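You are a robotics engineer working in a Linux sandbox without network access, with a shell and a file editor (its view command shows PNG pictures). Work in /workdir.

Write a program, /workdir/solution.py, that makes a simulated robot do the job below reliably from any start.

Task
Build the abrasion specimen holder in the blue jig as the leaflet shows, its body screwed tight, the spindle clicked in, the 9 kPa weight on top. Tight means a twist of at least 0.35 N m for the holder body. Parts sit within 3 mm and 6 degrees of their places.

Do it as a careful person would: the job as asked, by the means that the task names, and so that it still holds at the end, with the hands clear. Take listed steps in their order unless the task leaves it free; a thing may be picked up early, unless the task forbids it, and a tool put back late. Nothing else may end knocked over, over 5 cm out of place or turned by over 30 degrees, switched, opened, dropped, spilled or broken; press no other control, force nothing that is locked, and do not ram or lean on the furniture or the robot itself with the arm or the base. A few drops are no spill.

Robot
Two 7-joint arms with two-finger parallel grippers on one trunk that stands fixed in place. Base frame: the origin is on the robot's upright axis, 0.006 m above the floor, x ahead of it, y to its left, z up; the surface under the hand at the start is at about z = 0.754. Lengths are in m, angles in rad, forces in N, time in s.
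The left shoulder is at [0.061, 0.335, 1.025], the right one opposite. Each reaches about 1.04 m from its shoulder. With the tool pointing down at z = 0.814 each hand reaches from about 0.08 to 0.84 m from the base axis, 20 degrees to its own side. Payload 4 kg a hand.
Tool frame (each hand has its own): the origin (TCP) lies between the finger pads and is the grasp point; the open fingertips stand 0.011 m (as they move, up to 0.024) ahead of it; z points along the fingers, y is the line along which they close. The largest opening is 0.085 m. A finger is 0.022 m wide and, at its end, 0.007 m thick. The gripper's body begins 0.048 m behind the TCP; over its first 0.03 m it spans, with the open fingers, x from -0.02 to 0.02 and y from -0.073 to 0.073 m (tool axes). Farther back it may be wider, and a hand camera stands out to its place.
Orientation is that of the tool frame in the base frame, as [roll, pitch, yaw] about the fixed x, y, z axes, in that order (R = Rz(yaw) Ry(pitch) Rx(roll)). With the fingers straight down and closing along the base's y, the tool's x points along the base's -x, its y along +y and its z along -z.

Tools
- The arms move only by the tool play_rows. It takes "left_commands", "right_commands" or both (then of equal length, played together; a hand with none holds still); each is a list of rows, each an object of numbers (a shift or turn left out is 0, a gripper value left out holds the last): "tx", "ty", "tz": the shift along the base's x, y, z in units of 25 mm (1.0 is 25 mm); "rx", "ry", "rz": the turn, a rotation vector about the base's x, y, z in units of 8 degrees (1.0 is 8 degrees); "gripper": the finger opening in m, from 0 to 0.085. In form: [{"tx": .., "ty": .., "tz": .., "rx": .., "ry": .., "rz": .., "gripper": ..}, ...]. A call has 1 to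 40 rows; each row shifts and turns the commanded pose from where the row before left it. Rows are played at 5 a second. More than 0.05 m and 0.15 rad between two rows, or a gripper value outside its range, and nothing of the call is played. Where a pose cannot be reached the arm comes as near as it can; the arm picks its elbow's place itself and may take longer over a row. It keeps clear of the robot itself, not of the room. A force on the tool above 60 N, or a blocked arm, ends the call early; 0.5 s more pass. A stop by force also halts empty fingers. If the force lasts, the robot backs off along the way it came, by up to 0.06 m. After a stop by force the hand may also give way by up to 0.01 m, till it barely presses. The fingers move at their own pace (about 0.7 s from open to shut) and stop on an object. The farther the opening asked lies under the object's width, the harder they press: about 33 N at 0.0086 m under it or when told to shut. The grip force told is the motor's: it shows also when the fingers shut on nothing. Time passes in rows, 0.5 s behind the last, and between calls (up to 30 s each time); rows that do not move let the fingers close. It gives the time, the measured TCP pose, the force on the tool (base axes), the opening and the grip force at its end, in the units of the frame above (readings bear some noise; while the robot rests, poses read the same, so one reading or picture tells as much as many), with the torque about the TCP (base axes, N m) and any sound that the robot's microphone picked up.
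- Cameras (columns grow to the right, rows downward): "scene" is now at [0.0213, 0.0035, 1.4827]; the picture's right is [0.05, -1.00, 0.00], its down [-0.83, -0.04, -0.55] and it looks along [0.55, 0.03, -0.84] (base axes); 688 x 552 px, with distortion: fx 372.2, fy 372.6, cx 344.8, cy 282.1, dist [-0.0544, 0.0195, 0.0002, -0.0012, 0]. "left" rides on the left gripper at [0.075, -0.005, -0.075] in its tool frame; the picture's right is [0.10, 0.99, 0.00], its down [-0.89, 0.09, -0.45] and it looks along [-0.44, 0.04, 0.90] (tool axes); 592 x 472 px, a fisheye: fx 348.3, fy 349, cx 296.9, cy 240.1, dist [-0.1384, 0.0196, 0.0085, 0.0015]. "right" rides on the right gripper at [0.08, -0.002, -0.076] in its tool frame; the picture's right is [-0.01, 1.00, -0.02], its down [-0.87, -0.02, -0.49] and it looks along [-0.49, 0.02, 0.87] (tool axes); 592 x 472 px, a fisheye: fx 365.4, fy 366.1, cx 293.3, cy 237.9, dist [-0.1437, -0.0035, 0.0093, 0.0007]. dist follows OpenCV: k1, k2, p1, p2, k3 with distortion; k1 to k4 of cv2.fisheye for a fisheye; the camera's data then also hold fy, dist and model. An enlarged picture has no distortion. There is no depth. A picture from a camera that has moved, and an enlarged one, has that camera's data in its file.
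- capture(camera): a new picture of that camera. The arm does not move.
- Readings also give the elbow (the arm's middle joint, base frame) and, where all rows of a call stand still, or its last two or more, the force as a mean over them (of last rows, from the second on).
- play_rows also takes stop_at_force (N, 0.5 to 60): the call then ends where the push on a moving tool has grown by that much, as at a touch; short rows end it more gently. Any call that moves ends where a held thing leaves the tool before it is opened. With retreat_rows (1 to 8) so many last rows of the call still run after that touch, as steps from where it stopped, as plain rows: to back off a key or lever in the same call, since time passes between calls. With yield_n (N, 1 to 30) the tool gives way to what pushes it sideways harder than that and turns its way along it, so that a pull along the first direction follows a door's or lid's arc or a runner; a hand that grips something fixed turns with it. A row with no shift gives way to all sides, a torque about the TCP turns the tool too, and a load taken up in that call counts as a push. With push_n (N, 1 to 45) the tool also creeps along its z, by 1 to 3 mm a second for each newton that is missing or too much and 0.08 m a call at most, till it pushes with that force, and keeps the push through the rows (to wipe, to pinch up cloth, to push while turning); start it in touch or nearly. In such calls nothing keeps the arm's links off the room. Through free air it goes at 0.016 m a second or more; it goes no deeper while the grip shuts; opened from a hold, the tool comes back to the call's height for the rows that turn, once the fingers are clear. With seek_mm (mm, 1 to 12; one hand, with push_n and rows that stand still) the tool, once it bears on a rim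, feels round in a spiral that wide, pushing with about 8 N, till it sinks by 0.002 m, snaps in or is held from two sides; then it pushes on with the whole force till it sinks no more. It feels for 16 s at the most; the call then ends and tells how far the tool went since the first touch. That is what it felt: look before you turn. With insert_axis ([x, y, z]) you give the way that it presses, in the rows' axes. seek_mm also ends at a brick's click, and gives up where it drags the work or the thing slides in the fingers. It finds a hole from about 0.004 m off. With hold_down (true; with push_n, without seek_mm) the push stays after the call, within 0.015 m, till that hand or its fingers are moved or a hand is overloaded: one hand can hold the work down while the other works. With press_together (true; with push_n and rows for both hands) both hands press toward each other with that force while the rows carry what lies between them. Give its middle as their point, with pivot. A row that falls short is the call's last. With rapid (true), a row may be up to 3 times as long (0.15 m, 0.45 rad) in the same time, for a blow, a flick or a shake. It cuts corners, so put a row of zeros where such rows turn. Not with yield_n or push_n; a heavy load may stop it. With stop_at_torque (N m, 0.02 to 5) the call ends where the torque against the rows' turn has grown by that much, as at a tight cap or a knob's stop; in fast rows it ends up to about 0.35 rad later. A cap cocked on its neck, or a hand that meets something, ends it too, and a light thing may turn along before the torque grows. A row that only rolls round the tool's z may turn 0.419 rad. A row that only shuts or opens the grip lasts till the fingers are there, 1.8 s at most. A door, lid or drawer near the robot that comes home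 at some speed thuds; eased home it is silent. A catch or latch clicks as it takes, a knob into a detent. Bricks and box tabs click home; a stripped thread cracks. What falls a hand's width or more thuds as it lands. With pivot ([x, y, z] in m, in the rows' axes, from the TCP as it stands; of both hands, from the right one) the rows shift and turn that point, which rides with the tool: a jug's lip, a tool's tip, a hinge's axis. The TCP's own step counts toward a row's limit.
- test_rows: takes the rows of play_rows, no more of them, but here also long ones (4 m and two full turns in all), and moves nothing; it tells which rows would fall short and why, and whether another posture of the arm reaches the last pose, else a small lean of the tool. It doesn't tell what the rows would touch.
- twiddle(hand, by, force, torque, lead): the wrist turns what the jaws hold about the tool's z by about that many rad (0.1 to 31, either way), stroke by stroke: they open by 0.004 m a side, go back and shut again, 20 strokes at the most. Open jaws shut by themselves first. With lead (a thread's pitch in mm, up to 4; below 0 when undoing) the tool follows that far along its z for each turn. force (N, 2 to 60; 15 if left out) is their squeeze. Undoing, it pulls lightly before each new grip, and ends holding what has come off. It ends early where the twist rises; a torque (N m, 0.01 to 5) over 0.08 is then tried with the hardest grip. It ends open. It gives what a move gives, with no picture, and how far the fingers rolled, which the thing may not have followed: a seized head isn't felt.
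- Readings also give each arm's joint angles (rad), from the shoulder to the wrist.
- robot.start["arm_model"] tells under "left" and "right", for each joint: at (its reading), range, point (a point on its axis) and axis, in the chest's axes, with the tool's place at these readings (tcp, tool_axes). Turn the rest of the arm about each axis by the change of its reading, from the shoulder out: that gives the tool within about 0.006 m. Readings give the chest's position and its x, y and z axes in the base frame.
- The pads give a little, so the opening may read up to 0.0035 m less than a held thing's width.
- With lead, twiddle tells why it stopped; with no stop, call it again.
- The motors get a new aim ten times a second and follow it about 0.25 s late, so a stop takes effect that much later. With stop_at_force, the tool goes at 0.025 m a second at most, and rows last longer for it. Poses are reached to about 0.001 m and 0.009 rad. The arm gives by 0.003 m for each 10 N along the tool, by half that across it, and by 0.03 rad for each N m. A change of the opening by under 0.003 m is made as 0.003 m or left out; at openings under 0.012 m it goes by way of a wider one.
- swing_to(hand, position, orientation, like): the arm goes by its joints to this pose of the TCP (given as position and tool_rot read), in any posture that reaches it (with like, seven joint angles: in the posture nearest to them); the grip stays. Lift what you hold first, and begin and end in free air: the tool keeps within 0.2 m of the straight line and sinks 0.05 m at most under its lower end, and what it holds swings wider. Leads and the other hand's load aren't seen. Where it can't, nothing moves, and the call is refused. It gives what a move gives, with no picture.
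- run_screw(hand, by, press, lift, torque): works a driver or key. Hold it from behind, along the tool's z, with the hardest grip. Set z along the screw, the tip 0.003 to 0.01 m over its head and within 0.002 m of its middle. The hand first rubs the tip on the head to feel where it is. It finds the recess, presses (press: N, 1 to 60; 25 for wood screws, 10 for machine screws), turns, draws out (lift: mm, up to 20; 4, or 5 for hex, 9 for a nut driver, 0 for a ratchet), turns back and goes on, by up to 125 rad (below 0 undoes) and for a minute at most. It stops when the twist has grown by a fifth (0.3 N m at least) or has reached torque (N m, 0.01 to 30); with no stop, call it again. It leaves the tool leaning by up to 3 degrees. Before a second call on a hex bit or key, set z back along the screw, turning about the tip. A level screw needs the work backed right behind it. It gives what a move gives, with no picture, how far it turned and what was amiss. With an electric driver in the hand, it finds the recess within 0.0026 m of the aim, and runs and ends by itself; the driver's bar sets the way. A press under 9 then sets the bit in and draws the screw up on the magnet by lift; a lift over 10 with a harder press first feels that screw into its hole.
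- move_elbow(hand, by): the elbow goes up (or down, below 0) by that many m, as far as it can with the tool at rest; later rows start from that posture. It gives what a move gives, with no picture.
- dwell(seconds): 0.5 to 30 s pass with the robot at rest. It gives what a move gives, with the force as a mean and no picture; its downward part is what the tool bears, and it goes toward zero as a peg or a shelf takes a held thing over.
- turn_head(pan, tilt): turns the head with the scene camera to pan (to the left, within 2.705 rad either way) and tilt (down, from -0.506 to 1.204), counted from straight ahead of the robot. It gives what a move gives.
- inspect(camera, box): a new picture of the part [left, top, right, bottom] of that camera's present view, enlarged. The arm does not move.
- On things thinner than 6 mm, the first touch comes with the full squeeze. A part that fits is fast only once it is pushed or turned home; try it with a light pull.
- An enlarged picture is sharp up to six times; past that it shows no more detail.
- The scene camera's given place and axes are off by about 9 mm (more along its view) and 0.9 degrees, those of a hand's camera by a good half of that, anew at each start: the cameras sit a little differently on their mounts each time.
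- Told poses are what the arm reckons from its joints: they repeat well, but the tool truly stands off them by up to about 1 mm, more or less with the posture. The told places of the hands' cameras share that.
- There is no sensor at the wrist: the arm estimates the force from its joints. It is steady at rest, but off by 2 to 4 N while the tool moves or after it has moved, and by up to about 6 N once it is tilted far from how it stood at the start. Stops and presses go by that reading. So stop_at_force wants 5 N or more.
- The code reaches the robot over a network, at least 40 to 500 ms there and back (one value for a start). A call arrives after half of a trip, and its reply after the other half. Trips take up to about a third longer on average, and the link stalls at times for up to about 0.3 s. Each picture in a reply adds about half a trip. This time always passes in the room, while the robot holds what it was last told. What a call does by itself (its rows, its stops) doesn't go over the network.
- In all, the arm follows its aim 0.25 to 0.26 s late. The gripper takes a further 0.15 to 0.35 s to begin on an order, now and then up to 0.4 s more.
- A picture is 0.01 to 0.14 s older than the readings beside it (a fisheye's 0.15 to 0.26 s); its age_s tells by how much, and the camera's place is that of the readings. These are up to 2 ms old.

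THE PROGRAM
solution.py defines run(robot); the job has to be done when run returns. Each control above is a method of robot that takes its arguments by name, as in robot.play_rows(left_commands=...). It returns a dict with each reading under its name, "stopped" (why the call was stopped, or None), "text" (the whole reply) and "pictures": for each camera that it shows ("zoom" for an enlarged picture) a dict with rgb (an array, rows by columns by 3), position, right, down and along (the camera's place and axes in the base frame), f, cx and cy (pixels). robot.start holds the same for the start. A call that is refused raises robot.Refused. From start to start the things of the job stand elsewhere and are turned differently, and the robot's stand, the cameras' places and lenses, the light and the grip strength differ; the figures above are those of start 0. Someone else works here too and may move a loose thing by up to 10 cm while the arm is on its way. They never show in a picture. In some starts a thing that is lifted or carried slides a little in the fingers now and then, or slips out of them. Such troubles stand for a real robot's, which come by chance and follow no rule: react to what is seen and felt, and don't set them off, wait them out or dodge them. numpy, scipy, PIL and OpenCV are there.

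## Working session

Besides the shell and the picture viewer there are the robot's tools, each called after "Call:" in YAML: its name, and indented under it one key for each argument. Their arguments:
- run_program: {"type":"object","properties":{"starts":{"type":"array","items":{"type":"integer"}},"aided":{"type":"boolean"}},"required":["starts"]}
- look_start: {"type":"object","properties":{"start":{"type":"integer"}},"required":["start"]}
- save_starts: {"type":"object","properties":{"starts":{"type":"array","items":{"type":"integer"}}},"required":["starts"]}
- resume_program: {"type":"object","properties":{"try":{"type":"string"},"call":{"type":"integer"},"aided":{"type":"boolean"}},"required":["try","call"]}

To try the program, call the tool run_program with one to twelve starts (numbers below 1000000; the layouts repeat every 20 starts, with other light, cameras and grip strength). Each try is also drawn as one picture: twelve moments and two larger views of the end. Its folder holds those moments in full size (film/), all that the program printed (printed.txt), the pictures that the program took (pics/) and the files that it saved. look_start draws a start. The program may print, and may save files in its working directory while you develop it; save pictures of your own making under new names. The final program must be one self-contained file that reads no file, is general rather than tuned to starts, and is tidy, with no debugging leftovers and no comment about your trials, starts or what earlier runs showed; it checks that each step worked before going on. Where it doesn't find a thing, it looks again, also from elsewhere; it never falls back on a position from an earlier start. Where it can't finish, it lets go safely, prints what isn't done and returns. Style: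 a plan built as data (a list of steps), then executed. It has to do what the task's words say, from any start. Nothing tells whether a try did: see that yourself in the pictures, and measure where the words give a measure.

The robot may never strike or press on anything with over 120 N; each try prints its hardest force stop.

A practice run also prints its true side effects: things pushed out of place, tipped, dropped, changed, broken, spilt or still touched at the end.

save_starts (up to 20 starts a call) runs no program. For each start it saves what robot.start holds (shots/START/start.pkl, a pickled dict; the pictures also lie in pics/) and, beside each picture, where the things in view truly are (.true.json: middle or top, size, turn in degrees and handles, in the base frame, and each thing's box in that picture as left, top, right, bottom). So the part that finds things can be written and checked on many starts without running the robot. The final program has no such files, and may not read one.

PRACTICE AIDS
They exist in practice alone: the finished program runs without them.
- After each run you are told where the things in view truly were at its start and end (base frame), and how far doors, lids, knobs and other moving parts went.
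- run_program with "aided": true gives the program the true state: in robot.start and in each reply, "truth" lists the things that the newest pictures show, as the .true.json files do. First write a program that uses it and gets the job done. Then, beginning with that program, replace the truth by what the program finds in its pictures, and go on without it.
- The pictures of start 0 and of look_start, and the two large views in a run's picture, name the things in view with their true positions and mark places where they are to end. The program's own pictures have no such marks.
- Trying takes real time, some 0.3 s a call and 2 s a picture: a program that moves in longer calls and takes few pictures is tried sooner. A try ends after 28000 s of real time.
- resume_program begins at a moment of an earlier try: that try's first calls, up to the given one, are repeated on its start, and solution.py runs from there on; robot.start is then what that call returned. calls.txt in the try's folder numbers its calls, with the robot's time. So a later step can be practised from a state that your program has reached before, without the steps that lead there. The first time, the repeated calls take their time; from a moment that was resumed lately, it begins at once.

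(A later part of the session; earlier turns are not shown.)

```bash
cd /workdir && cat dev/c_find.py dev/d_arm.py
```

```text
# ---------------------------------------------------------------- finding things

WORK_CENTRE = np.array([0.52, 0.0, 0.0])
MOUNT_LEEWAY = np.array([4 * MM] * 3 + [0.008] * 3)


def blue_outlines(view):
    blue = view.mask(BLUE) & (view.hues[..., 0] + view.hues[..., 1] < -0.22)
    outlines = cv2.findContours(blue.astype(np.uint8), cv2.RETR_EXTERNAL, cv2.CHAIN_APPROX_NONE)[0]
    return [outline[:, 0] for outline in outlines if cv2.contourArea(outline) > 150]


def plate_of(view, outline, z):
    """The jig that an outline at this height would be, and how unlike the jig's plate the outline is."""
    flat = view.on_plane(outline, z)[:, :2].astype(np.float32)
    centre, sides, angle = cv2.minAreaRect(flat)
    short, long = np.sort(sides) + 1e-6
    unlike = abs(np.log(long / 0.1)) + abs(np.log(short / 0.09)) + 2 * (1 - cv2.contourArea(flat) / (long * short))
    yaw = np.radians(angle) + (np.pi / 2 if sides[1] > sides[0] else 0)
    return Thing(JIG, at_height(centre, z), turn(UP * yaw), 1.0, 1.0), unlike


def spot_jig(views):
    """Rough places for the jig, likeliest first: blue patches that two views agree to be such a plate."""
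    found = []
    for pair in itertools.combinations(views, 2):
        for outlines in itertools.product(*map(blue_outlines, pair)):
            rays = [unit(view.rays(outline).mean(axis=0)) for view, outline in zip(pair, outlines)]
            point, miss = crossing([view.camera()[0] for view in pair], rays)
            if miss < 0.035 and 0.45 < point[2] < 1.0:
                plates = sorted((plate_of(*seen, point[2]) for seen in zip(pair, outlines)), key=lambda p: p[1])
                found.append((plates[0][1] + plates[1][1] + 10 * miss, plates[0][0]))
    return [jig for unlike, jig in sorted(found, key=lambda f: f[0]) if unlike < 2.0]


def jig_in(view, rough):
    """The jig as a single view shows it, near a rough place."""
    yaws = [quarter + off for quarter in (0, np.pi / 2) for off in (-0.1, 0, 0.1)]
    tries = [slide(replace(rough, wide=rough.wide * size), view, 0.035, yaws=yaws, pitch=2 * MM)
             for size in (0.88, 0.94, 1.0, 1.06, 1.12)]
    return fit(best(tries), [view], leeway(aside=3, yaw=0.05, wide=0.03), reaches=(4, 2.5, 1.6, 1.0, 0.7))


def jig_from(views, rough):
    """The jig at the place where the lines of sight of several views cross."""
    seen = [(view.camera()[0], jig_in(view, rough)) for view in views]
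    seen = sorted((pair for pair in seen if pair[1].match > 0.4), key=lambda pair: -pair[1].match)
    if len(seen) < 2:
        return replace(rough, match=0.0)
    foot, _ = crossing([eye for eye, _ in seen], [unit(jig.foot - eye) for eye, jig in seen])
    eye, jig = seen[0]
    return replace(jig, foot=foot, wide=jig.wide * np.linalg.norm(foot - eye) / np.linalg.norm(jig.foot - eye))


def align(view, jig):
    """Correct a camera's mount so that it sees the jig where the jig is."""
    seen = jig_in(view, jig)
    if seen.match > 0.35:
        view.mount[:3] += (jig.foot - seen.foot) @ view.camera()[1]
        fit(jig, [view], leeway(), reaches=(4, 2.5, 1.6, 1.0, 0.7), mount_leeway=2 * MOUNT_LEEWAY)


def candidates(pose, views, spots):
    """Where round the spots a thing in this pose might be, with how well it shows there."""
    found = []
    for spot in spots:
        guess = replace(pose, foot=pose.foot + at_height(spot - pose.middle, 0))
        view = min(views, key=lambda v: abs(v.project(guess.middle) / v.rgb.shape[1::-1] - 0.5).max())
        found.append(slide(guess, view, 0.05, pitch=1.5 * MM))
    return found


def fresh_detail(before, now):
    """The pixels that show something which an earlier picture from the same place did not."""
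    change = now.tones - before.tones
    change = np.linalg.norm(change - cv2.GaussianBlur(change, (0, 0), 6), axis=-1)
    fresh = (change > max(0.08, 5 * np.median(change))) & (abs(now.edge_field(1)) > 0.5)
    return ndimage.binary_dilation(cv2.blur(fresh.astype(np.float32), (3, 3)) > 0.5, iterations=3)


def distinct_ones(guesses):
    """The guesses, best first, without those that lie where a better one does."""
    guesses = sorted(guesses, key=lambda guess: -guess.match)[:200]
    return [guess for index, guess in enumerate(guesses)
            if all(apart(guess.middle, better.middle) > 0.012 for better in guesses[:index])]


def open_yaws(thing):
    """The turns about its own axis that are worth trying for a roughly known thing."""
    return np.arange(6) * np.pi / 18 if thing.shape.slabs[0].sides else (0.0,)


def recognise(guess, view, reach, hiders, sizes=0.015):
    """The guess, fitted to a single view at its own height."""
    room = leeway(aside=2, tilt=0.1 * (guess.tilt > 0.08), yaw=0.1, wide=sizes, tall=0.05 + sizes)
    return fit(slide(guess, view, reach, hiders, open_yaws(guess)), [view], room, hiders, reaches=(2.5, 1.6, 1.0, 0.7))


def triangulate(things, views):
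    """The last of the things, moved to where the lines of sight to all of them cross; and by how much they miss."""
    eyes = [view.camera()[0] for view in views]
    middle, miss = crossing(eyes, [unit(thing.middle - eye) for thing, eye in zip(things, eyes)])
    return replace(things[-1], foot=things[-1].foot + middle - things[-1].middle), miss


def locate(guess, views, hiders):
    """The thing near the guess, at whatever height and tilt two views from different places agree on."""
    seen = [best(slide(guess.raised(rise), view, 0.03, hiders, open_yaws(guess), 1.2 * MM)
                 for rise in np.linspace(-0.024, 0.024, 7)) for view in views]
    thing, miss = triangulate(seen, views)
    room = leeway(aside=3, up=3, tilt=0.06, yaw=0.1, wide=0.01, tall=0.04)
    found = fit(thing if miss < 6 * MM else guess, views, room, hiders)
    for size in (2.0, 1.0, 2.0, 0.5) if found.match < found.shape.proof + 0.1 or found.tilt > 0.08 else ():
        starts = (guess, replace(found, wide=guess.wide, tall=guess.tall))
        found = best([found] + [fit(hunt(start, views, size * room, hiders), views, room, hiders,
                                    reaches=(1.6, 1.0, 0.7, 0.5, 0.4)) for start in starts])
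    return found


# ---------------------------------------------------------------- what stands in the way

def bare_table(view, jig):
    """The pixels that show nothing but the table top, whose hues are learnt round the jig."""
    around = np.vstack([jig.foot + radius * circle(48) for radius in (0.08, 0.11, 0.14)])
    table = np.median(view.sample(view.hues, around), axis=0)
    odd = np.any((view.hues < table - [0.07, 0.07, 0.6]) | (view.hues > table + [0.07, 0.12, 0.25]), axis=-1)
    light = view.tones.mean(axis=-1)
    detail = abs(light - cv2.GaussianBlur(light, (0, 0), 2.0))
    if not odd.all():
        odd |= detail > max(5 * np.median(detail[~odd]), 0.006)
    patches, _ = ndimage.label(ndimage.binary_dilation(odd, iterations=2), np.ones((3, 3)))
    things = (patches > 0) & (np.bincount(patches.ravel()) > 90)[patches]
    patches, _ = ndimage.label(~ndimage.binary_dilation(things, iterations=3))
    beside_jig = np.bincount(view.sample(patches, around), minlength=patches.max() + 1) > 8
    return ndimage.binary_dilation((patches > 0) & beside_jig[patches], iterations=3)


class Clutter:
    """A map of how high things may stand on the table: space through which bare table shows is free."""
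    PITCH, HALF, TALLEST = 0.006, 0.72, 0.3

    def __init__(self, views, jig, table):
        self.table = table
        self.cells = plane_grid(at_height(WORK_CENTRE, table), self.HALF, self.PITCH)
        masks = [bare_table(view, jig) for view in views]

        def hidden(points):
            return ~np.any([view.sample(mask, points) for view, mask in zip(views, masks)], axis=0)

        self.widened = {}
        self.bare = ~hidden(self.cells)
        self.top = self.footprint(self.cells[self.bare])
        standing = ndimage.binary_dilation(ndimage.binary_erosion(self.top, iterations=5) & ~self.bare, iterations=6)
        self.heights = np.where(standing & ~self.bare, table + 0.02, table)
        for z in table + np.arange(0.02, self.TALLEST, 0.01):
            standing[standing] = hidden(self.cells[standing] + UP * (z - table))
            self.heights[standing] = z + 0.01

    def index(self, points):
        steps = np.rint((points[..., :2] - self.cells[0, 0, :2]) / self.PITCH).astype(int)
        return tuple(np.moveaxis(np.clip(steps, 0, len(self.cells) - 1), -1, 0))

    def footprint(self, points):
        area = np.zeros(self.cells.shape[:2], np.uint8)
        if len(points):
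            cv2.fillConvexPoly(area, cv2.convexHull(np.stack(self.index(points)[::-1], axis=-1).astype(np.int32)), 1)
        return area > 0

    def account_for(self, things):
        """Put the true heights of known things in place of what their outlines alone suggest."""
        known = np.any([self.footprint(thing.hull()) for thing in things], axis=0)
        near = ndimage.distance_transform_edt(~known) * self.PITCH < 0.033
        self.heights[near] = np.minimum(self.heights[near], self.table + 0.02)
        for thing in things:
            self.add(thing)

    def add(self, thing):
        area = self.footprint(thing.hull())
        self.heights[area] = np.maximum(self.heights[area], thing.hull()[:, 2].max())
        self.widened = {}

    def remove(self, thing):
        area = self.footprint(thing.hull())
        self.heights[area] = np.minimum(self.heights[area], thing.hull()[:, 2].min() + 0.025)
        self.widened = {}

    def open_spots(self):
        """Points on the table that have much bare table round them."""
        room = ndimage.distance_transform_edt(self.bare)[::5, ::5] * self.PITCH
        return self.cells[::5, ::5][room > min(0.09, 0.8 * room.max())]

    def depth(self, points, margin):
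        """How deep points are in the clutter, when that is widened by the margin."""
        if margin not in self.widened:
            size = 2 * round(margin / self.PITCH) + 1
            self.widened[margin] = cv2.dilate(self.heights, cv2.getStructuringElement(cv2.MORPH_ELLIPSE, (size, size)))
        return self.widened[margin][self.index(points)] - points[..., 2]

    def openness(self, spot):
        """On what share of its sides a spot has bare table; small for a picture on the leaflet."""
        around = spot + circle(16)[:, None] * np.arange(0.02, 0.13, self.PITCH)[:, None]
        return self.bare[self.index(around)].any(axis=1).mean()


# ---------------------------------------------------------------- the robot

OPEN = 0.085
ROLL_LIMIT = 2.65
GIVE = 0.0003       # of the arm along the tool, in m per N
ROW_FIELDS = ("tx", "ty", "tz", "rx", "ry", "rz")


def tip_lead(opening):
    """How far the fingertips stand ahead of the TCP; the fingers swing on 57 mm links."""
    return np.sqrt(0.05715**2 - (opening / 2 - 0.0052)**2) - 0.0327


@lru_cache
def hand_hull(opening):
    """Points on the underside of the fingers, the palm, the wrist and the camera, in the tool's frame."""
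    tip, half = tip_lead(opening), opening / 2
    outline = ((0.011, half + 0.007, tip), (0.014, half + 0.022, tip - 0.035), (0.02, half + 0.03, tip - 0.055),
               (0.02, 0.07, -0.052), (0.02, 0.03, -0.048))
    fingers = [(across * x, side * y, z) for x, y, z in outline for across in (-1, 0, 1) for side in (-1, 1)]
    wrist = np.vstack([0.05 * circle(16) - [0, 0, back] for back in (0.085, 0.15, 0.22, 0.3)])
    camera = plane_grid(np.array([0.08, 0, -0.055]), 0.026, 0.013).reshape(-1, 3)
    return np.vstack([fingers, wrist, camera])


@dataclass(frozen=True, eq=False)
class Tool:
    """A hand at a pose."""
    position: np.ndarray
    axes: np.ndarray
    opening: float = OPEN

    def to_base(self, points):
        return self.position + points @ self.axes.T

    def to_own(self, points):
        return (points - self.position) @ self.axes

    def hull(self):
        return self.to_base(hand_hull(round(self.opening, 3)))

    @property
    def lowest(self):
        return self.hull()[:, 2].min()

    def contains(self, points):
        x, y, z = np.moveaxis(self.to_own(points), -1, 0)
        outside, behind = abs(y) - self.opening / 2, tip_lead(self.opening) - z
        return (abs(x) < 0.012) & (behind > -0.0005) & (outside > -0.0003) & (outside < 0.013)

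    def strikes(self, points):
        """Whether any of the points lies within the fingers, the palm, the wrist or the camera."""
        x, y, z = self.to_own(points).T
        outside, behind = abs(y) - self.opening / 2, np.minimum(tip_lead(self.opening) - z, 0.06)
        beside_gap = (outside > -0.008) | (z < -0.045)
        fingers = (behind > 0) & (abs(x) < 0.012 + 0.17 * behind) & beside_gap & (outside < 0.008 + 0.45 * behind)
        wrist = (z < -0.075) & (np.hypot(x, y) < np.where(z < -0.14, 0.06, 0.043))
        camera = (z < -0.05) & (abs(x - 0.07) < 0.04) & (abs(y) < 0.03)
        return bool(np.any(fingers | wrist | camera))

    def carrying(self, held):
        """A thing given in the tool's frame, in the base frame."""
        return replace(held, foot=self.to_base(held.foot), axes=self.axes @ held.axes)

    def holding(self, thing):
        """A thing given in the base frame, in the tool's frame."""
        return replace(thing, foot=self.to_own(thing.foot), axes=self.axes.T @ thing.axes)

    def putting(self, held, foot, axes):
        """The pose in which the held thing has this foot and these axes."""
        axes = axes @ held.axes.T
        return replace(self, position=foot - axes @ held.foot, axes=axes)

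    def is_near(self, other, distance, angle):
        return (np.linalg.norm(self.position - other.position) < distance
                and np.linalg.norm(turn_between(self.axes, other.axes)) < angle)

    def shifted(self, by):
        return replace(self, position=self.position + by)

    def raised(self, by):
        return self.shifted(UP * by)

    def over(self, thing, gap):
        """The pose, raised or lowered till the whole hand is this far over the thing's top."""
        return self.raised(thing.hull()[:, 2].max() + gap - self.lowest)

    def at_least(self, z):
        return self.raised(max(z - self.position[2], 0))


class Link:
    """The robot, with its newest readings and the sounds that it has heard."""

    def __init__(self, robot):
        self.robot = robot
        self.state = dict(robot.start)
        self.sounds = []

    def call(self, name, **arguments):
        try:
            reply = getattr(self.robot, name)(**arguments)
        except self.robot.Refused as refusal:
            raise Setback(f"{name} was refused: {refusal}") from None
        self.state.update(reply)
        self.sounds += [line for line in reply["text"].splitlines() if line.startswith("heard")]
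        return reply


class Camera:
    tool = None

    def __init__(self, link, name):
        self.link, self.name = link, name
        self.mount = np.zeros(6)
        self.wide = View(link.state["pictures"][name], self.mount, self.tool)

    def look(self):
        reply = self.link.call("capture", camera=self.name)
        self.wide = View(reply["pictures"][self.name], self.mount, self.tool)
        return self.wide

    def outlook(self):
        """A view with the geometry that a picture would have now."""
        return self.wide

    def enlarge(self, points):
        pixels = self.outlook().project(points.reshape(-1, 3))
        low, high = np.maximum(pixels.min(axis=0), 0), np.minimum(pixels.max(axis=0), self.wide.rgb.shape[1::-1])
        if min(high - low) < 10:
            return self.look()
        reply = self.link.call("inspect", camera=self.name, box=[int(v) for v in (*low, *high)])
        return View(reply["pictures"]["zoom"], self.mount, self.tool)

    def look_at(self, thing, margin):
        return self.enlarge(thing.hull()[:, None] + margin * circle(8))


class Arm(Camera):
    """An arm with its hand and its camera; held is what it holds, in the tool's frame."""

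    def __init__(self, link, name):
        super().__init__(link, name)
        model = link.state["arm_model"][name]
        joints = np.array(model["point"])
        self.shoulder = link.state["chest position"] + joints[1] @ np.array(link.state["chest axes"])
        self.side = np.sign(self.shoulder[1])
        self.length = np.linalg.norm(joints[3] - joints[1]) + np.linalg.norm(joints[5] - joints[3])
        self.hand_length = np.linalg.norm(model["tcp"] - joints[5])
        self.roll_sign = -np.sign(np.dot(model["axis"][6], model["tool_axes"][2]))
        self.aim = self.tool
        self.held = None
        self.balked = []    # poses that it did not get to

    def read(self, name):
        return self.link.state[f"{self.name}_{name}"]

    @property
    def tool(self):
        axes = Rotation.from_euler("xyz", self.read("tool_rot")).as_matrix()
        return Tool(np.array(self.read("position")), axes, self.read("grip_width"))

    @property
    def load(self):
        return self.tool.carrying(self.held)

    @property
    def twisted(self):
        """Whether the upper arm or the forearm has wandered far round its own axis."""
        return max(np.abs(self.read("joint angles")[2:5:2])) > 1.5

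    def is_at(self, goal):
        return self.tool.is_near(goal, 8 * MM, 0.1)

    def outlook(self):
        wide, tool = self.wide, self.tool
        place = {name: tool.axes @ wide.tool.axes.T @ wide.data[name] for name in ("right", "down", "along")}
        place["position"] = tool.to_base(wide.tool.to_own(wide.data["position"]))
        return View({**wide.data, **place}, self.mount, tool)

    def wrist(self, tool):
        return tool.position - self.hand_length * tool.axes[:, 2] - self.shoulder

    def roll(self, tool):
        """The last joint's angle for this pose, with the elbow up."""
        return wrap(bearing(upright(-tool.axes[:, 2]) @ tool.axes[:, 0]) - bearing(self.wrist(tool)))

    def spare_reach(self, tool):
        """How far the wrist is from where the arm would be stretched out or folded up."""
        distance = np.linalg.norm(self.wrist(tool))
        return min(self.length - 0.012 - distance, distance - 0.27)

    def within_reach(self, tool):
        """The pose, drawn in or pushed out level as far as the arm needs."""
        wrist = self.wrist(tool)
        spans = np.sqrt(np.maximum(np.array([0.27, self.length - 0.012])**2 - wrist[2]**2, 0))
        span = np.hypot(*wrist[:2])
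        return tool.shifted(level(bearing(wrist)) * (np.clip(span, *spans) - span))

    def play(self, steps, grip=None, **options):
        """Play steps (a shift in m and a turn in rad each); returns why they were stopped, if they were."""
        rows = [dict(zip(ROW_FIELDS, np.r_[step[:3] / 0.025, np.degrees(step[3:]) / 8].tolist())) for step in steps]
        if grip is not None:
            rows[0]["gripper"] = float(np.clip(grip, 0, OPEN))
        for first in range(0, len(rows), 40):
            reply = self.link.call("play_rows", **{f"{self.name}_commands": rows[first:first + 40]}, **options)
            if reply["stopped"]:
                return reply["stopped"]
        return None

    def rest(self, rows, **options):
        return self.play([np.zeros(6)] * rows, **options)

    def grip(self, opening):
        self.rest(2, grip=opening)

    def spin(self, angle, pace, **options):
        """Turn about the upright; returns whether that was stopped, and how far the hand turned."""
        count = max(int(np.ceil(abs(angle) / pace)), 1)
        before = bearing(self.tool.axes[:, 0])
        stopped = self.play([np.r_[0, 0, 0, 0, 0, angle / count]] * count, **options)
        return bool(stopped), angle / 2 + wrap(bearing(self.tool.axes[:, 0]) - before - angle / 2)

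    def ease_off(self):
        """Take back the downward push that the arm's give has stored."""
        self.play([np.r_[UP * max(self.read("contact_force")[2], 0) * GIVE, 0, 0, 0], np.zeros(6)])

    def swing(self, goal):
        """Go to the goal by the joints, ending in the plain posture with the elbow up."""
        plain = [-bearing(self.wrist(goal)), 0.2, 0.0, 1.5, 0.0, 1.6, float(self.roll_sign * self.roll(goal))]
        self.link.call("swing_to", hand=self.name, position=goal.position.tolist(), like=plain,
                       orientation=Rotation.from_matrix(goal.axes).as_euler("xyz").tolist())

    def path(self, start, goal, pace):
        """Poses on the straight way, turning the way round that keeps the last joint within its range."""
        roll = 0.0 if self.twisted else self.roll_sign * self.read("joint angles")[6]
        roll += wrap(self.roll(start) - roll)
        swing = self.roll(goal) - roll + wrap(bearing(self.wrist(goal)) - bearing(self.wrist(start)))
        tip = turn_between(start.axes @ turn(-UP * swing), goal.axes)
        way = goal.position - start.position
        count = int(np.ceil(max(np.linalg.norm(way) / pace, (abs(swing) + np.linalg.norm(tip)) / 0.145, 1)))
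        return [Tool(start.position + way * share, turn(tip * share) @ start.axes @ turn(-UP * swing * share),
                     max(start.opening, goal.opening))
                for share in np.cumsum([0, 0.5] + [1] * (count - 1) + [0.5]) / count]

    def go(self, goal, pace=0.04, **options):
        """Move straight towards the goal, by pace a row; returns why that was stopped, if it was."""
        poses = self.path(self.aim if self.tool.is_near(self.aim, 2 * MM, 0.015) else self.tool, goal, pace)
        self.aim = goal
        return self.play([np.r_[b.position - a.position, turn_between(a.axes, b.axes)]
                          for a, b in zip(poses, poses[1:] + poses[-1:])], **options)

    def move(self, goal, pace=0.04, **options):
        """Move straight to the goal and make sure of having got there."""
        stopped = self.go(goal, pace, **options)
        if stopped or not self.is_at(goal):
            self.balked.append(goal)
            raise Setback(stopped or "the hand did not get to its place")

    def settle(self, goal, point=np.zeros(3)):
        """Work off the joints' dead band until a point of the tool (own frame) is where the goal has it."""
        for within in np.linspace(0.4, 0.8, 8) * MM:
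            tool = self.tool
            miss = goal.to_base(point) - tool.to_base(point)
            twist = turn_between(tool.axes, goal.axes)
            twist *= abs(twist) > 0.01
            if np.linalg.norm(miss) < within and not twist.any():
                return
            if not self.is_at(goal):
                raise Setback("the hand did not get to its place")
            self.play([0.6 * np.r_[miss, twist], np.zeros(6)])
```

```bash
cd /workdir && cat dev/e_bench.py
```

```text
# ---------------------------------------------------------------- the workplace

@dataclass(frozen=True)
class Part:
    """How a part is handled; lengths are nominal mm."""
    shape: Shape
    width: float                    # between the fingers
    grip: float                     # height of the fingertips on the part
    base: Shape                     # what it comes to rest on
    seat: float                     # how high on that its foot rests
    slack: float = 1.5              # how much higher it may stop and still count as seated
    perches: tuple = (0, 10, 12)    # heights over the table at which it may stand, the usual one first
    tilts: tuple = (0.25, 0.5)      # at which it may lie after a fall
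    low_grips: tuple = ()           # other heights at which it can be taken then
    laid: float = 0.7               # tilt at which it is put down then, for it to tip upright or to be taken anew
    soft: bool = False
    rival: Shape = None             # what it could be mistaken for


HEADINGS = np.arange(36) * np.pi / 18
LEANS = np.arange(-11, 12) * 0.15
VANTAGES = ((0.36, 0.0, 1.0), (0.48, -0.15, 1.1), (0.3, 0.15, 0.9))    # x of the parked hands, head pan, head tilt
JIG_FLOOR = 10
PAD_DEPTH = 5 * MM


class Bench:
    """What is known of the workplace, and how the hands get about in it."""

    def __init__(self, robot):
        self.link = Link(robot)
        self.head = Camera(self.link, "scene")
        self.arms = [Arm(self.link, name) for name in ("left", "right")]
        self.cameras = [self.head, *self.arms]
        self.park_height = max(min(arm.tool.position[2] + 0.08, arm.shoulder[2] + 0.155) for arm in self.arms)
        self.vantages = itertools.cycle(VANTAGES)
        self.vantage = next(self.vantages)
        self.jig = None
        self.clutter = None
        self.offsets = {}           # calibrated arm: where it finds the jig, from self.jig
        self.places = {}            # shape: where it was last seen lying
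        self.stack = {JIG: 0.0}     # shape: height of its foot over the floor of the jig's pocket
        self.heights = []           # measured scales in height, with their weights
        self.tiles = {}             # camera: its enlarged views of the table since the last survey
        self.last_looks = {}        # shape: the vantage and the head's view from when it was last seen
        self.hopes = {}             # shape that is lost: for each cell of the clutter map, how likely it lies there
        self.laid_out = None        # where a fallen part was last put down
        self.astray = {}            # shape of a disc: where it has caught on the ring's rim
        self.tight = False

    @property
    def table(self):
        return self.jig.on_axis(-JIG_FLOOR)[2]

    def perches(self, part):
        return self.table + np.array(part.perches) * self.jig.tall * MM

    def in_jig(self, shape, height, arm=None):
        return replace(self.jig, shape=shape, foot=self.jig.foot + self.offsets.get(arm, 0) + UP * height)

    def built(self, arm=None):
        return [self.in_jig(shape, height, arm) for shape, height in self.stack.items()]

    def known(self):
        return self.built() + list(self.places.values())

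    def seat(self, part, arm=None):
        return self.in_jig(part.shape, self.stack[part.base] + part.seat * self.jig.tall * MM, arm)

    def summit(self, arm):
        return max((thing.top for thing in self.built(arm)), key=lambda top: top[2])

    def add_to_stack(self, part):
        self.stack[part.shape] = self.seat(part).foot[2] - self.jig.foot[2]
        self.places.pop(part.shape, None)
        self.clutter.account_for(self.known())

    def note(self, thing, weight):
        """Remember where a part lies; all parts share one scale in height, so learn that too."""
        self.places[thing.shape] = thing
        self.heights.append((thing.tall, weight * min(thing.shape.height, 30)**2))
        self.jig = replace(self.jig, tall=np.average([h[0] for h in self.heights], weights=[h[1] for h in self.heights]))
        self.clutter.account_for(self.known())

    # ------------------------------------------------------------ getting about

    def cleared(self, tool, held=None):
        """The pose, raised as far as the clutter needs."""
        points = np.vstack([tool.hull()] + ([tool.carrying(held).hull()] if held else []))
        return tool.raised(max(self.clutter.depth(points, 0.012).max() + 0.012, 0))

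    def travel(self, arm, goal):
        """Up, across and down, as low as the clutter allows, with the other arm out of the way."""
        for other in self.arms:
            if other is not arm and not other.is_at(self.parked(other)):
                self.park(other)
        start = arm.tool
        height = max(self.cleared(pose.raised(self.table - pose.position[2]), arm.held).position[2]
                     for pose in arm.path(start, goal, 0.012))
        stations = [arm.within_reach(pose.at_least(height)) for pose in (start, goal) if pose.position[2] < height]
        for pose in stations + [goal]:
            arm.move(pose, **({"pace": 0.03} if arm.held else {"grip": goal.opening}))

    def parked(self, arm):
        position = np.array([self.vantage[0], 0.45 * arm.side, self.park_height])
        return Tool(position, tool_axes(bearing(position - WORK_CENTRE), -0.4))

    def park(self, arm):
        parked = self.parked(arm)
        for rise in (0.1, 1.0):
            if arm.tool.position[2] < self.park_height - 0.03:
                arm.go(arm.within_reach(arm.tool.at_least(min(arm.tool.position[2] + rise, self.park_height))))
        if not arm.is_at(parked) and arm.tool.position[2] > self.park_height - 0.05:
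            arm.go(parked, grip=None if arm.held else OPEN)
        if arm.twisted or not arm.is_at(parked):
            arm.swing(parked)

    def crowding(self, tool):
        hull = tool.hull()
        return sum(np.clip(self.clutter.depth(hull, margin) + 0.005, 0, 0.03).sum() * weight
                   for margin, weight in ((0.0, 1.0), (0.012, 1.0), (0.024, 0.3)))

    def awkwardness(self, arm, tool):
        """What speaks against a pose: clutter, the arm's limits, the robot's trunk, a slanting hand."""
        spare = min(arm.spare_reach(tool), arm.spare_reach(tool.raised(0.08)))
        roll = abs(arm.roll(tool))
        if spare < 0 or roll > ROLL_LIMIT or tool.lowest < self.table - 3 * MM:
            return np.inf
        across_trunk = -arm.side * tool.position[1] - 0.7 * (tool.position[0] - 0.3)
        near_trunk = 0.17 - tool.hull()[:, 0].min()
        slant = 2 / max(tool.axes[2, 2]**2, 0.01) - 2 + 10 * abs(tool.axes[2, 1])
        balks = sum(tool.is_near(pose, 0.15, 0.6) for pose in arm.balked)
        return (self.crowding(tool) + 0.2 * max(roll - 2.3, 0) + 0.5 * max(0.1 - spare, 0) + 0.1 * balks
                + 10 * max(across_trunk, 0) + 10 * max(near_trunk, 0) + slant)

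    def easiest(self, arm, poses, more=lambda pose: 0.0):
        """The least cost among the poses, and its pose; among equals, the one that the hand turns least for."""
        roll = arm.roll(arm.tool)
        return min(((self.awkwardness(arm, pose) + 0.02 * abs(arm.roll(pose) - roll) + more(pose), pose)
                    for pose in poses), key=lambda pair: pair[0])

    def grasp_pose(self, part, thing, heading, lean=0.0):
        """The open hand round a thing; heading and lean count as if the thing stood upright."""
        thing = thing.righted() if part.soft else thing
        width = part.width * thing.wide * MM
        axes = upright(thing.axes[:, 2]).T @ tool_axes(heading, lean)
        over_corner = PAD_DEPTH * np.cos(lean) + (0 if part.soft else 0.011 * abs(np.sin(lean)))
        pinch = thing.on_axis(part.grip) + thing.axes[:, 2] * over_corner
        shut = Tool(pinch - axes[:, 2] * (tip_lead(width) - PAD_DEPTH), axes, width)
        too_low = self.table + (-2.5 if part.soft else 1.5) * MM - shut.lowest
        if 0 < too_low < (8 if part.soft else 5) * MM:
            shut = shut.raised(too_low)
        return replace(shut, opening=max(width + 0.014, 0.028))

    def grasp_poses(self, part, thing, lean):
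        headings = bearing(thing.axes[:, 2]) + HEADINGS[::18] if thing.tilt > 0.65 else HEADINGS
        return [self.grasp_pose(part, thing, heading, lean) for heading in headings]

    def choose_grasp(self, part, thing, arms, goal=None):
        """The arm and its pose that suit both taking the thing and putting it in the jig, or at another goal."""
        neighbours = [other.hull() for other in self.known() if other.shape is not part.shape]

        def trouble(pose):
            jams = thing.fallen and replace(pose, opening=(part.width + 3) * MM).contains(thing.hull()).any()
            return 3 * (sum(map(pose.strikes, neighbours)) + jams) + 1.5 * abs(pose.axes[:, 1] @ thing.axes[:, 2])

        ways = [part] + [replace(part, grip=grip) for grip in part.low_grips if thing.fallen]
        least, choice = np.inf, None
        for lean, arm, way in itertools.product(sorted(LEANS, key=abs), arms, ways):
            leaning = 0.0 if thing.fallen else 2.5 * abs(lean)
            if leaning < least:
                cost, grasp = self.easiest(arm, self.grasp_poses(way, thing, lean), trouble)
                cost += self.easiest(arm, self.grasp_poses(way, goal or self.seat(part, arm), lean))[0] + leaning
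                if cost < least:
                    least, choice = cost, (arm, grasp)
        if not choice:
            raise Setback(f"the {part.shape.name} is out of reach")
        return choice

    def stopover(self, part, thing):
        """Where on open table a fallen part is to be put before it can go to the jig; None if it can go at once."""
        laid = self.laid_out
        if not thing.fallen or (laid and laid.fallen and apart(laid.top, thing.top) < 0.05):
            return None
        options = [(arm, Tool(spot + UP * 0.04, tool_axes(heading, 0.8), 0.03))
                   for arm in self.offsets for spot in self.clutter.open_spots() for heading in HEADINGS[::3]]
        _, pose = min(options, key=lambda o: self.awkwardness(*o) + apart(o[1].position, thing.middle)
                      + abs(o[1].axes[:, 2] @ level(bearing(o[0].wrist(o[1]))) - 0.2))
        thing = thing.righted().turned(-pose.axes[:, 1] * part.laid, thing.middle)
        return replace(thing, foot=thing.foot + pose.position - thing.middle).resting(self.table)

    def hand_over_jig(self):
        """An arm whose camera looks down on what is built; one is brought there if none is."""
        for arm in self.offsets:
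            if apart(arm.tool.position, self.jig.foot) < 0.05:
                return arm
        options = [(arm, arm.within_reach(Tool(self.summit(arm) + UP * 0.14, tool_axes(heading))))
                   for arm in self.offsets for heading in HEADINGS]
        arm, pose = min(options, key=lambda option: self.awkwardness(option[0], option[1].raised(-0.09)))
        self.travel(arm, self.cleared(pose))
        return arm

    # ------------------------------------------------------------ looking

    def stand_back(self):
        for arm in self.arms:
            self.park(arm)
        if not np.allclose(self.link.state["head pan, tilt"], self.vantage[1:], atol=0.02):
            self.link.call("turn_head", pan=self.vantage[1], tilt=self.vantage[2])
        self.tiles = {}
        return [camera.look() for camera in self.cameras]

    def survey(self):
        self.clutter = Clutter(self.stand_back(), self.jig, self.table)
        self.clutter.account_for(self.known())

    def confirm(self, camera, part, guess):
        """The guess, tried in an enlarged view; its match is zero if the part's rival explains that view better."""
        view = camera.look_at(guess, 0.035)
        thing = recognise(guess, view, 0.012, self.built())
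        if part.rival:
            rival = recognise(replace(guess.righted(), shape=part.rival, tall=1.0), view, 0.012, self.built(), 0.06)
            taken = part.rival in self.places and apart(self.places[part.rival].foot, thing.foot) < 0.01
            if rival.match - rival.shape.proof > (-0.2 if taken else thing.match - thing.shape.proof):
                return replace(thing, match=0.0)
        return thing

    def cross_check(self, camera, thing):
        """The thing at the height at which another camera sees it too; a picture on the leaflet fails this."""
        sight = camera.wide.camera()[0] - thing.middle
        rises = self.table + np.arange(0, 0.045, 0.01) - thing.hull()[:, 2].min()
        guesses = [replace(thing, foot=thing.foot + sight * rise / sight[2], wide=self.jig.wide) for rise in rises]
        for other in sorted(set(self.cameras) - {camera}, key=lambda c: apart(c.wide.camera()[0], thing.foot)):
            view = other.look_at(thing, 0.05)
            there = best(recognise(guess, view, 0.008, self.built()) for guess in guesses)
            if there.proven:
                return triangulate([there, guesses[0]], [view, camera.wide])[0]
        return replace(thing, match=0.0)

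    def search(self, camera, pose):
        """The likeliest places on the table for a thing in this pose, as one camera shows it."""
        centre = at_height(WORK_CENTRE, self.table)
        if camera not in self.tiles:
            areas = [plane_grid(centre + [x, y, 0], 0.24, 0.24) for x in (-0.2, 0.2) for y in (-0.4, 0, 0.4)]
            self.tiles[camera] = [camera.enlarge(np.vstack([area, area[1:] + UP * 0.05])) for area in areas]
        spots = plane_grid(centre, 0.6, 0.1)[2:-2].reshape(-1, 3)
        spots = [spot for spot in spots if self.clutter.openness(spot) > 0.1]
        return distinct_ones(guess for guess in candidates(pose, self.tiles[camera], spots)
                             if guess.match > 0.15 and self.clutter.openness(guess.middle) > 0.45)

    def likely_spot(self, shape):
        """Where to look for a lost thing next: near its last place, above all where something new has turned up."""
        cells = self.clutter.cells
        if shape not in self.hopes:
            vantage, before = self.last_looks.get(shape, (None, None))
            fresh = 0.05 * ~self.clutter.bare
            if vantage == self.vantage:
                fresh += self.head.wide.sample(fresh_detail(before, self.head.wide), cells + UP * 0.01)
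            far = np.linalg.norm(cells - self.places.get(shape, self.jig).foot, axis=-1)
            self.hopes[shape] = ndimage.gaussian_filter(fresh * self.clutter.top, 4) * np.exp(-far / 0.15)
        spot = cells.reshape(-1, 3)[np.argmax(self.hopes[shape])]
        self.hopes[shape][np.linalg.norm(cells - spot, axis=-1) < 0.06] = 0
        return spot

    def close_views(self, arm, over, points):
        """Views of the points from beside a pose and from that pose, where the hand stays."""
        over = arm.within_reach(over)
        sides = [arm.within_reach(self.cleared(over.shifted(side * over.axes[:, 1] + UP * 0.02)))
                 for side in (-0.08, 0.08)]
        views = []
        for pose in (min(sides, key=lambda p: p.position[2] - 2 * apart(p.position, over.position)), over):
            self.travel(arm, pose)
            views.append(arm.enlarge(points))
        return views

    def look_closely(self, poses, spot):
        """The best match for a thing in one of the poses that a hand's camera finds round a spot."""
        arm = min(self.offsets, key=lambda a: abs(apart(a.shoulder, spot) - 0.45))
        _, over = self.easiest(arm, [arm.within_reach(Tool(spot + UP * 0.15, tool_axes(h))) for h in HEADINGS])
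        views, built = self.close_views(arm, self.cleared(over), spot + 0.11 * circle(12)), self.built(arm)
        guesses = distinct_ones(guess for pose in poses for guess in candidates(pose, views[1:], [spot]))
        return best(locate(guess, views, built) for guess in guesses[:5])

    def sightings(self, part):
        """Things that may be the part: at its last place, then standing anywhere, then fallen."""
        if part.shape in self.places:
            yield self.confirm(self.head, part, self.places[part.shape])
        standing = self.in_jig(part.shape, 0).resting(self.perches(part)[0])
        for camera in self.cameras:
            guesses = self.search(camera, standing)[:5]
            strong = sum(guess.match > 0.75 * guesses[0].match for guess in guesses[:3])
            for group in (guesses[:strong], guesses[strong:]):
                for thing in sorted((self.confirm(camera, part, guess) for guess in group), key=lambda t: -t.match):
                    if thing.proven:
                        yield self.cross_check(camera, thing)
        fallen = [pose.resting(self.table + 5 * MM) for pose in [standing] + standing.tipped(part.tilts)]
        for _ in range(3):
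            thing = self.look_closely(fallen, self.likely_spot(part.shape))
            if all(apart(thing.middle, other.middle) > 0.01 for other in self.known() if other.shape is not part.shape):
                yield thing

    def find(self, part):
        """The first clear sighting of the part, or else the best one."""
        found = []
        for thing in self.sightings(part):
            found.append(thing)
            if thing.match > part.shape.proof + 0.08:
                break
        if not any(thing.proven for thing in found):
            self.vantage = next(self.vantages)
            raise Setback(f"the {part.shape.name} is nowhere to be seen")
        self.last_looks[part.shape] = self.vantage, self.head.wide
        self.hopes.pop(part.shape, None)
        self.note(best(found), 0.05)
        return replace(best(found), wide=self.jig.wide, tall=self.jig.tall)

    def measure(self, arm, part, guess, grasp):
        """The part's exact pose, as the arm's own camera sees it."""
        over = grasp.over(guess, 0.03)
        if guess.fallen:
            headings = bearing(guess.axes[:, 2]) + HEADINGS[[0, 3, 15, 18, 21, 33]]
            _, over = self.easiest(arm, [Tool(guess.middle, tool_axes(h)).over(guess, 0.05) for h in headings])
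        views, built = self.close_views(arm, over, guess.hull()[:, None] + 0.03 * circle(8)), self.built(arm)
        guesses = [guess, guess.turned(np.pi * guess.axes[:, 0], guess.middle)] if guess.fallen else [guess]
        thing = best(locate(guess, views, built) for guess in guesses)
        perches = self.perches(part) + self.offsets[arm][2]
        perch = perches[np.argmin(abs(perches - thing.foot[2]))]
        if thing.match and thing.tilt < 0.08 and abs(perch - thing.foot[2]) < 2.5 * MM:
            thing = replace(thing.righted(), foot=at_height(thing.middle, perch))
            thing = fit(thing, views, leeway(aside=1, up=0.3, tilt=0.003, yaw=0.03, wide=0.005, tall=0.03), built)
        if not thing.proven:
            raise Setback(f"the {part.shape.name} is not where it was seen")
        self.note(thing, 1.0)
        return thing
```

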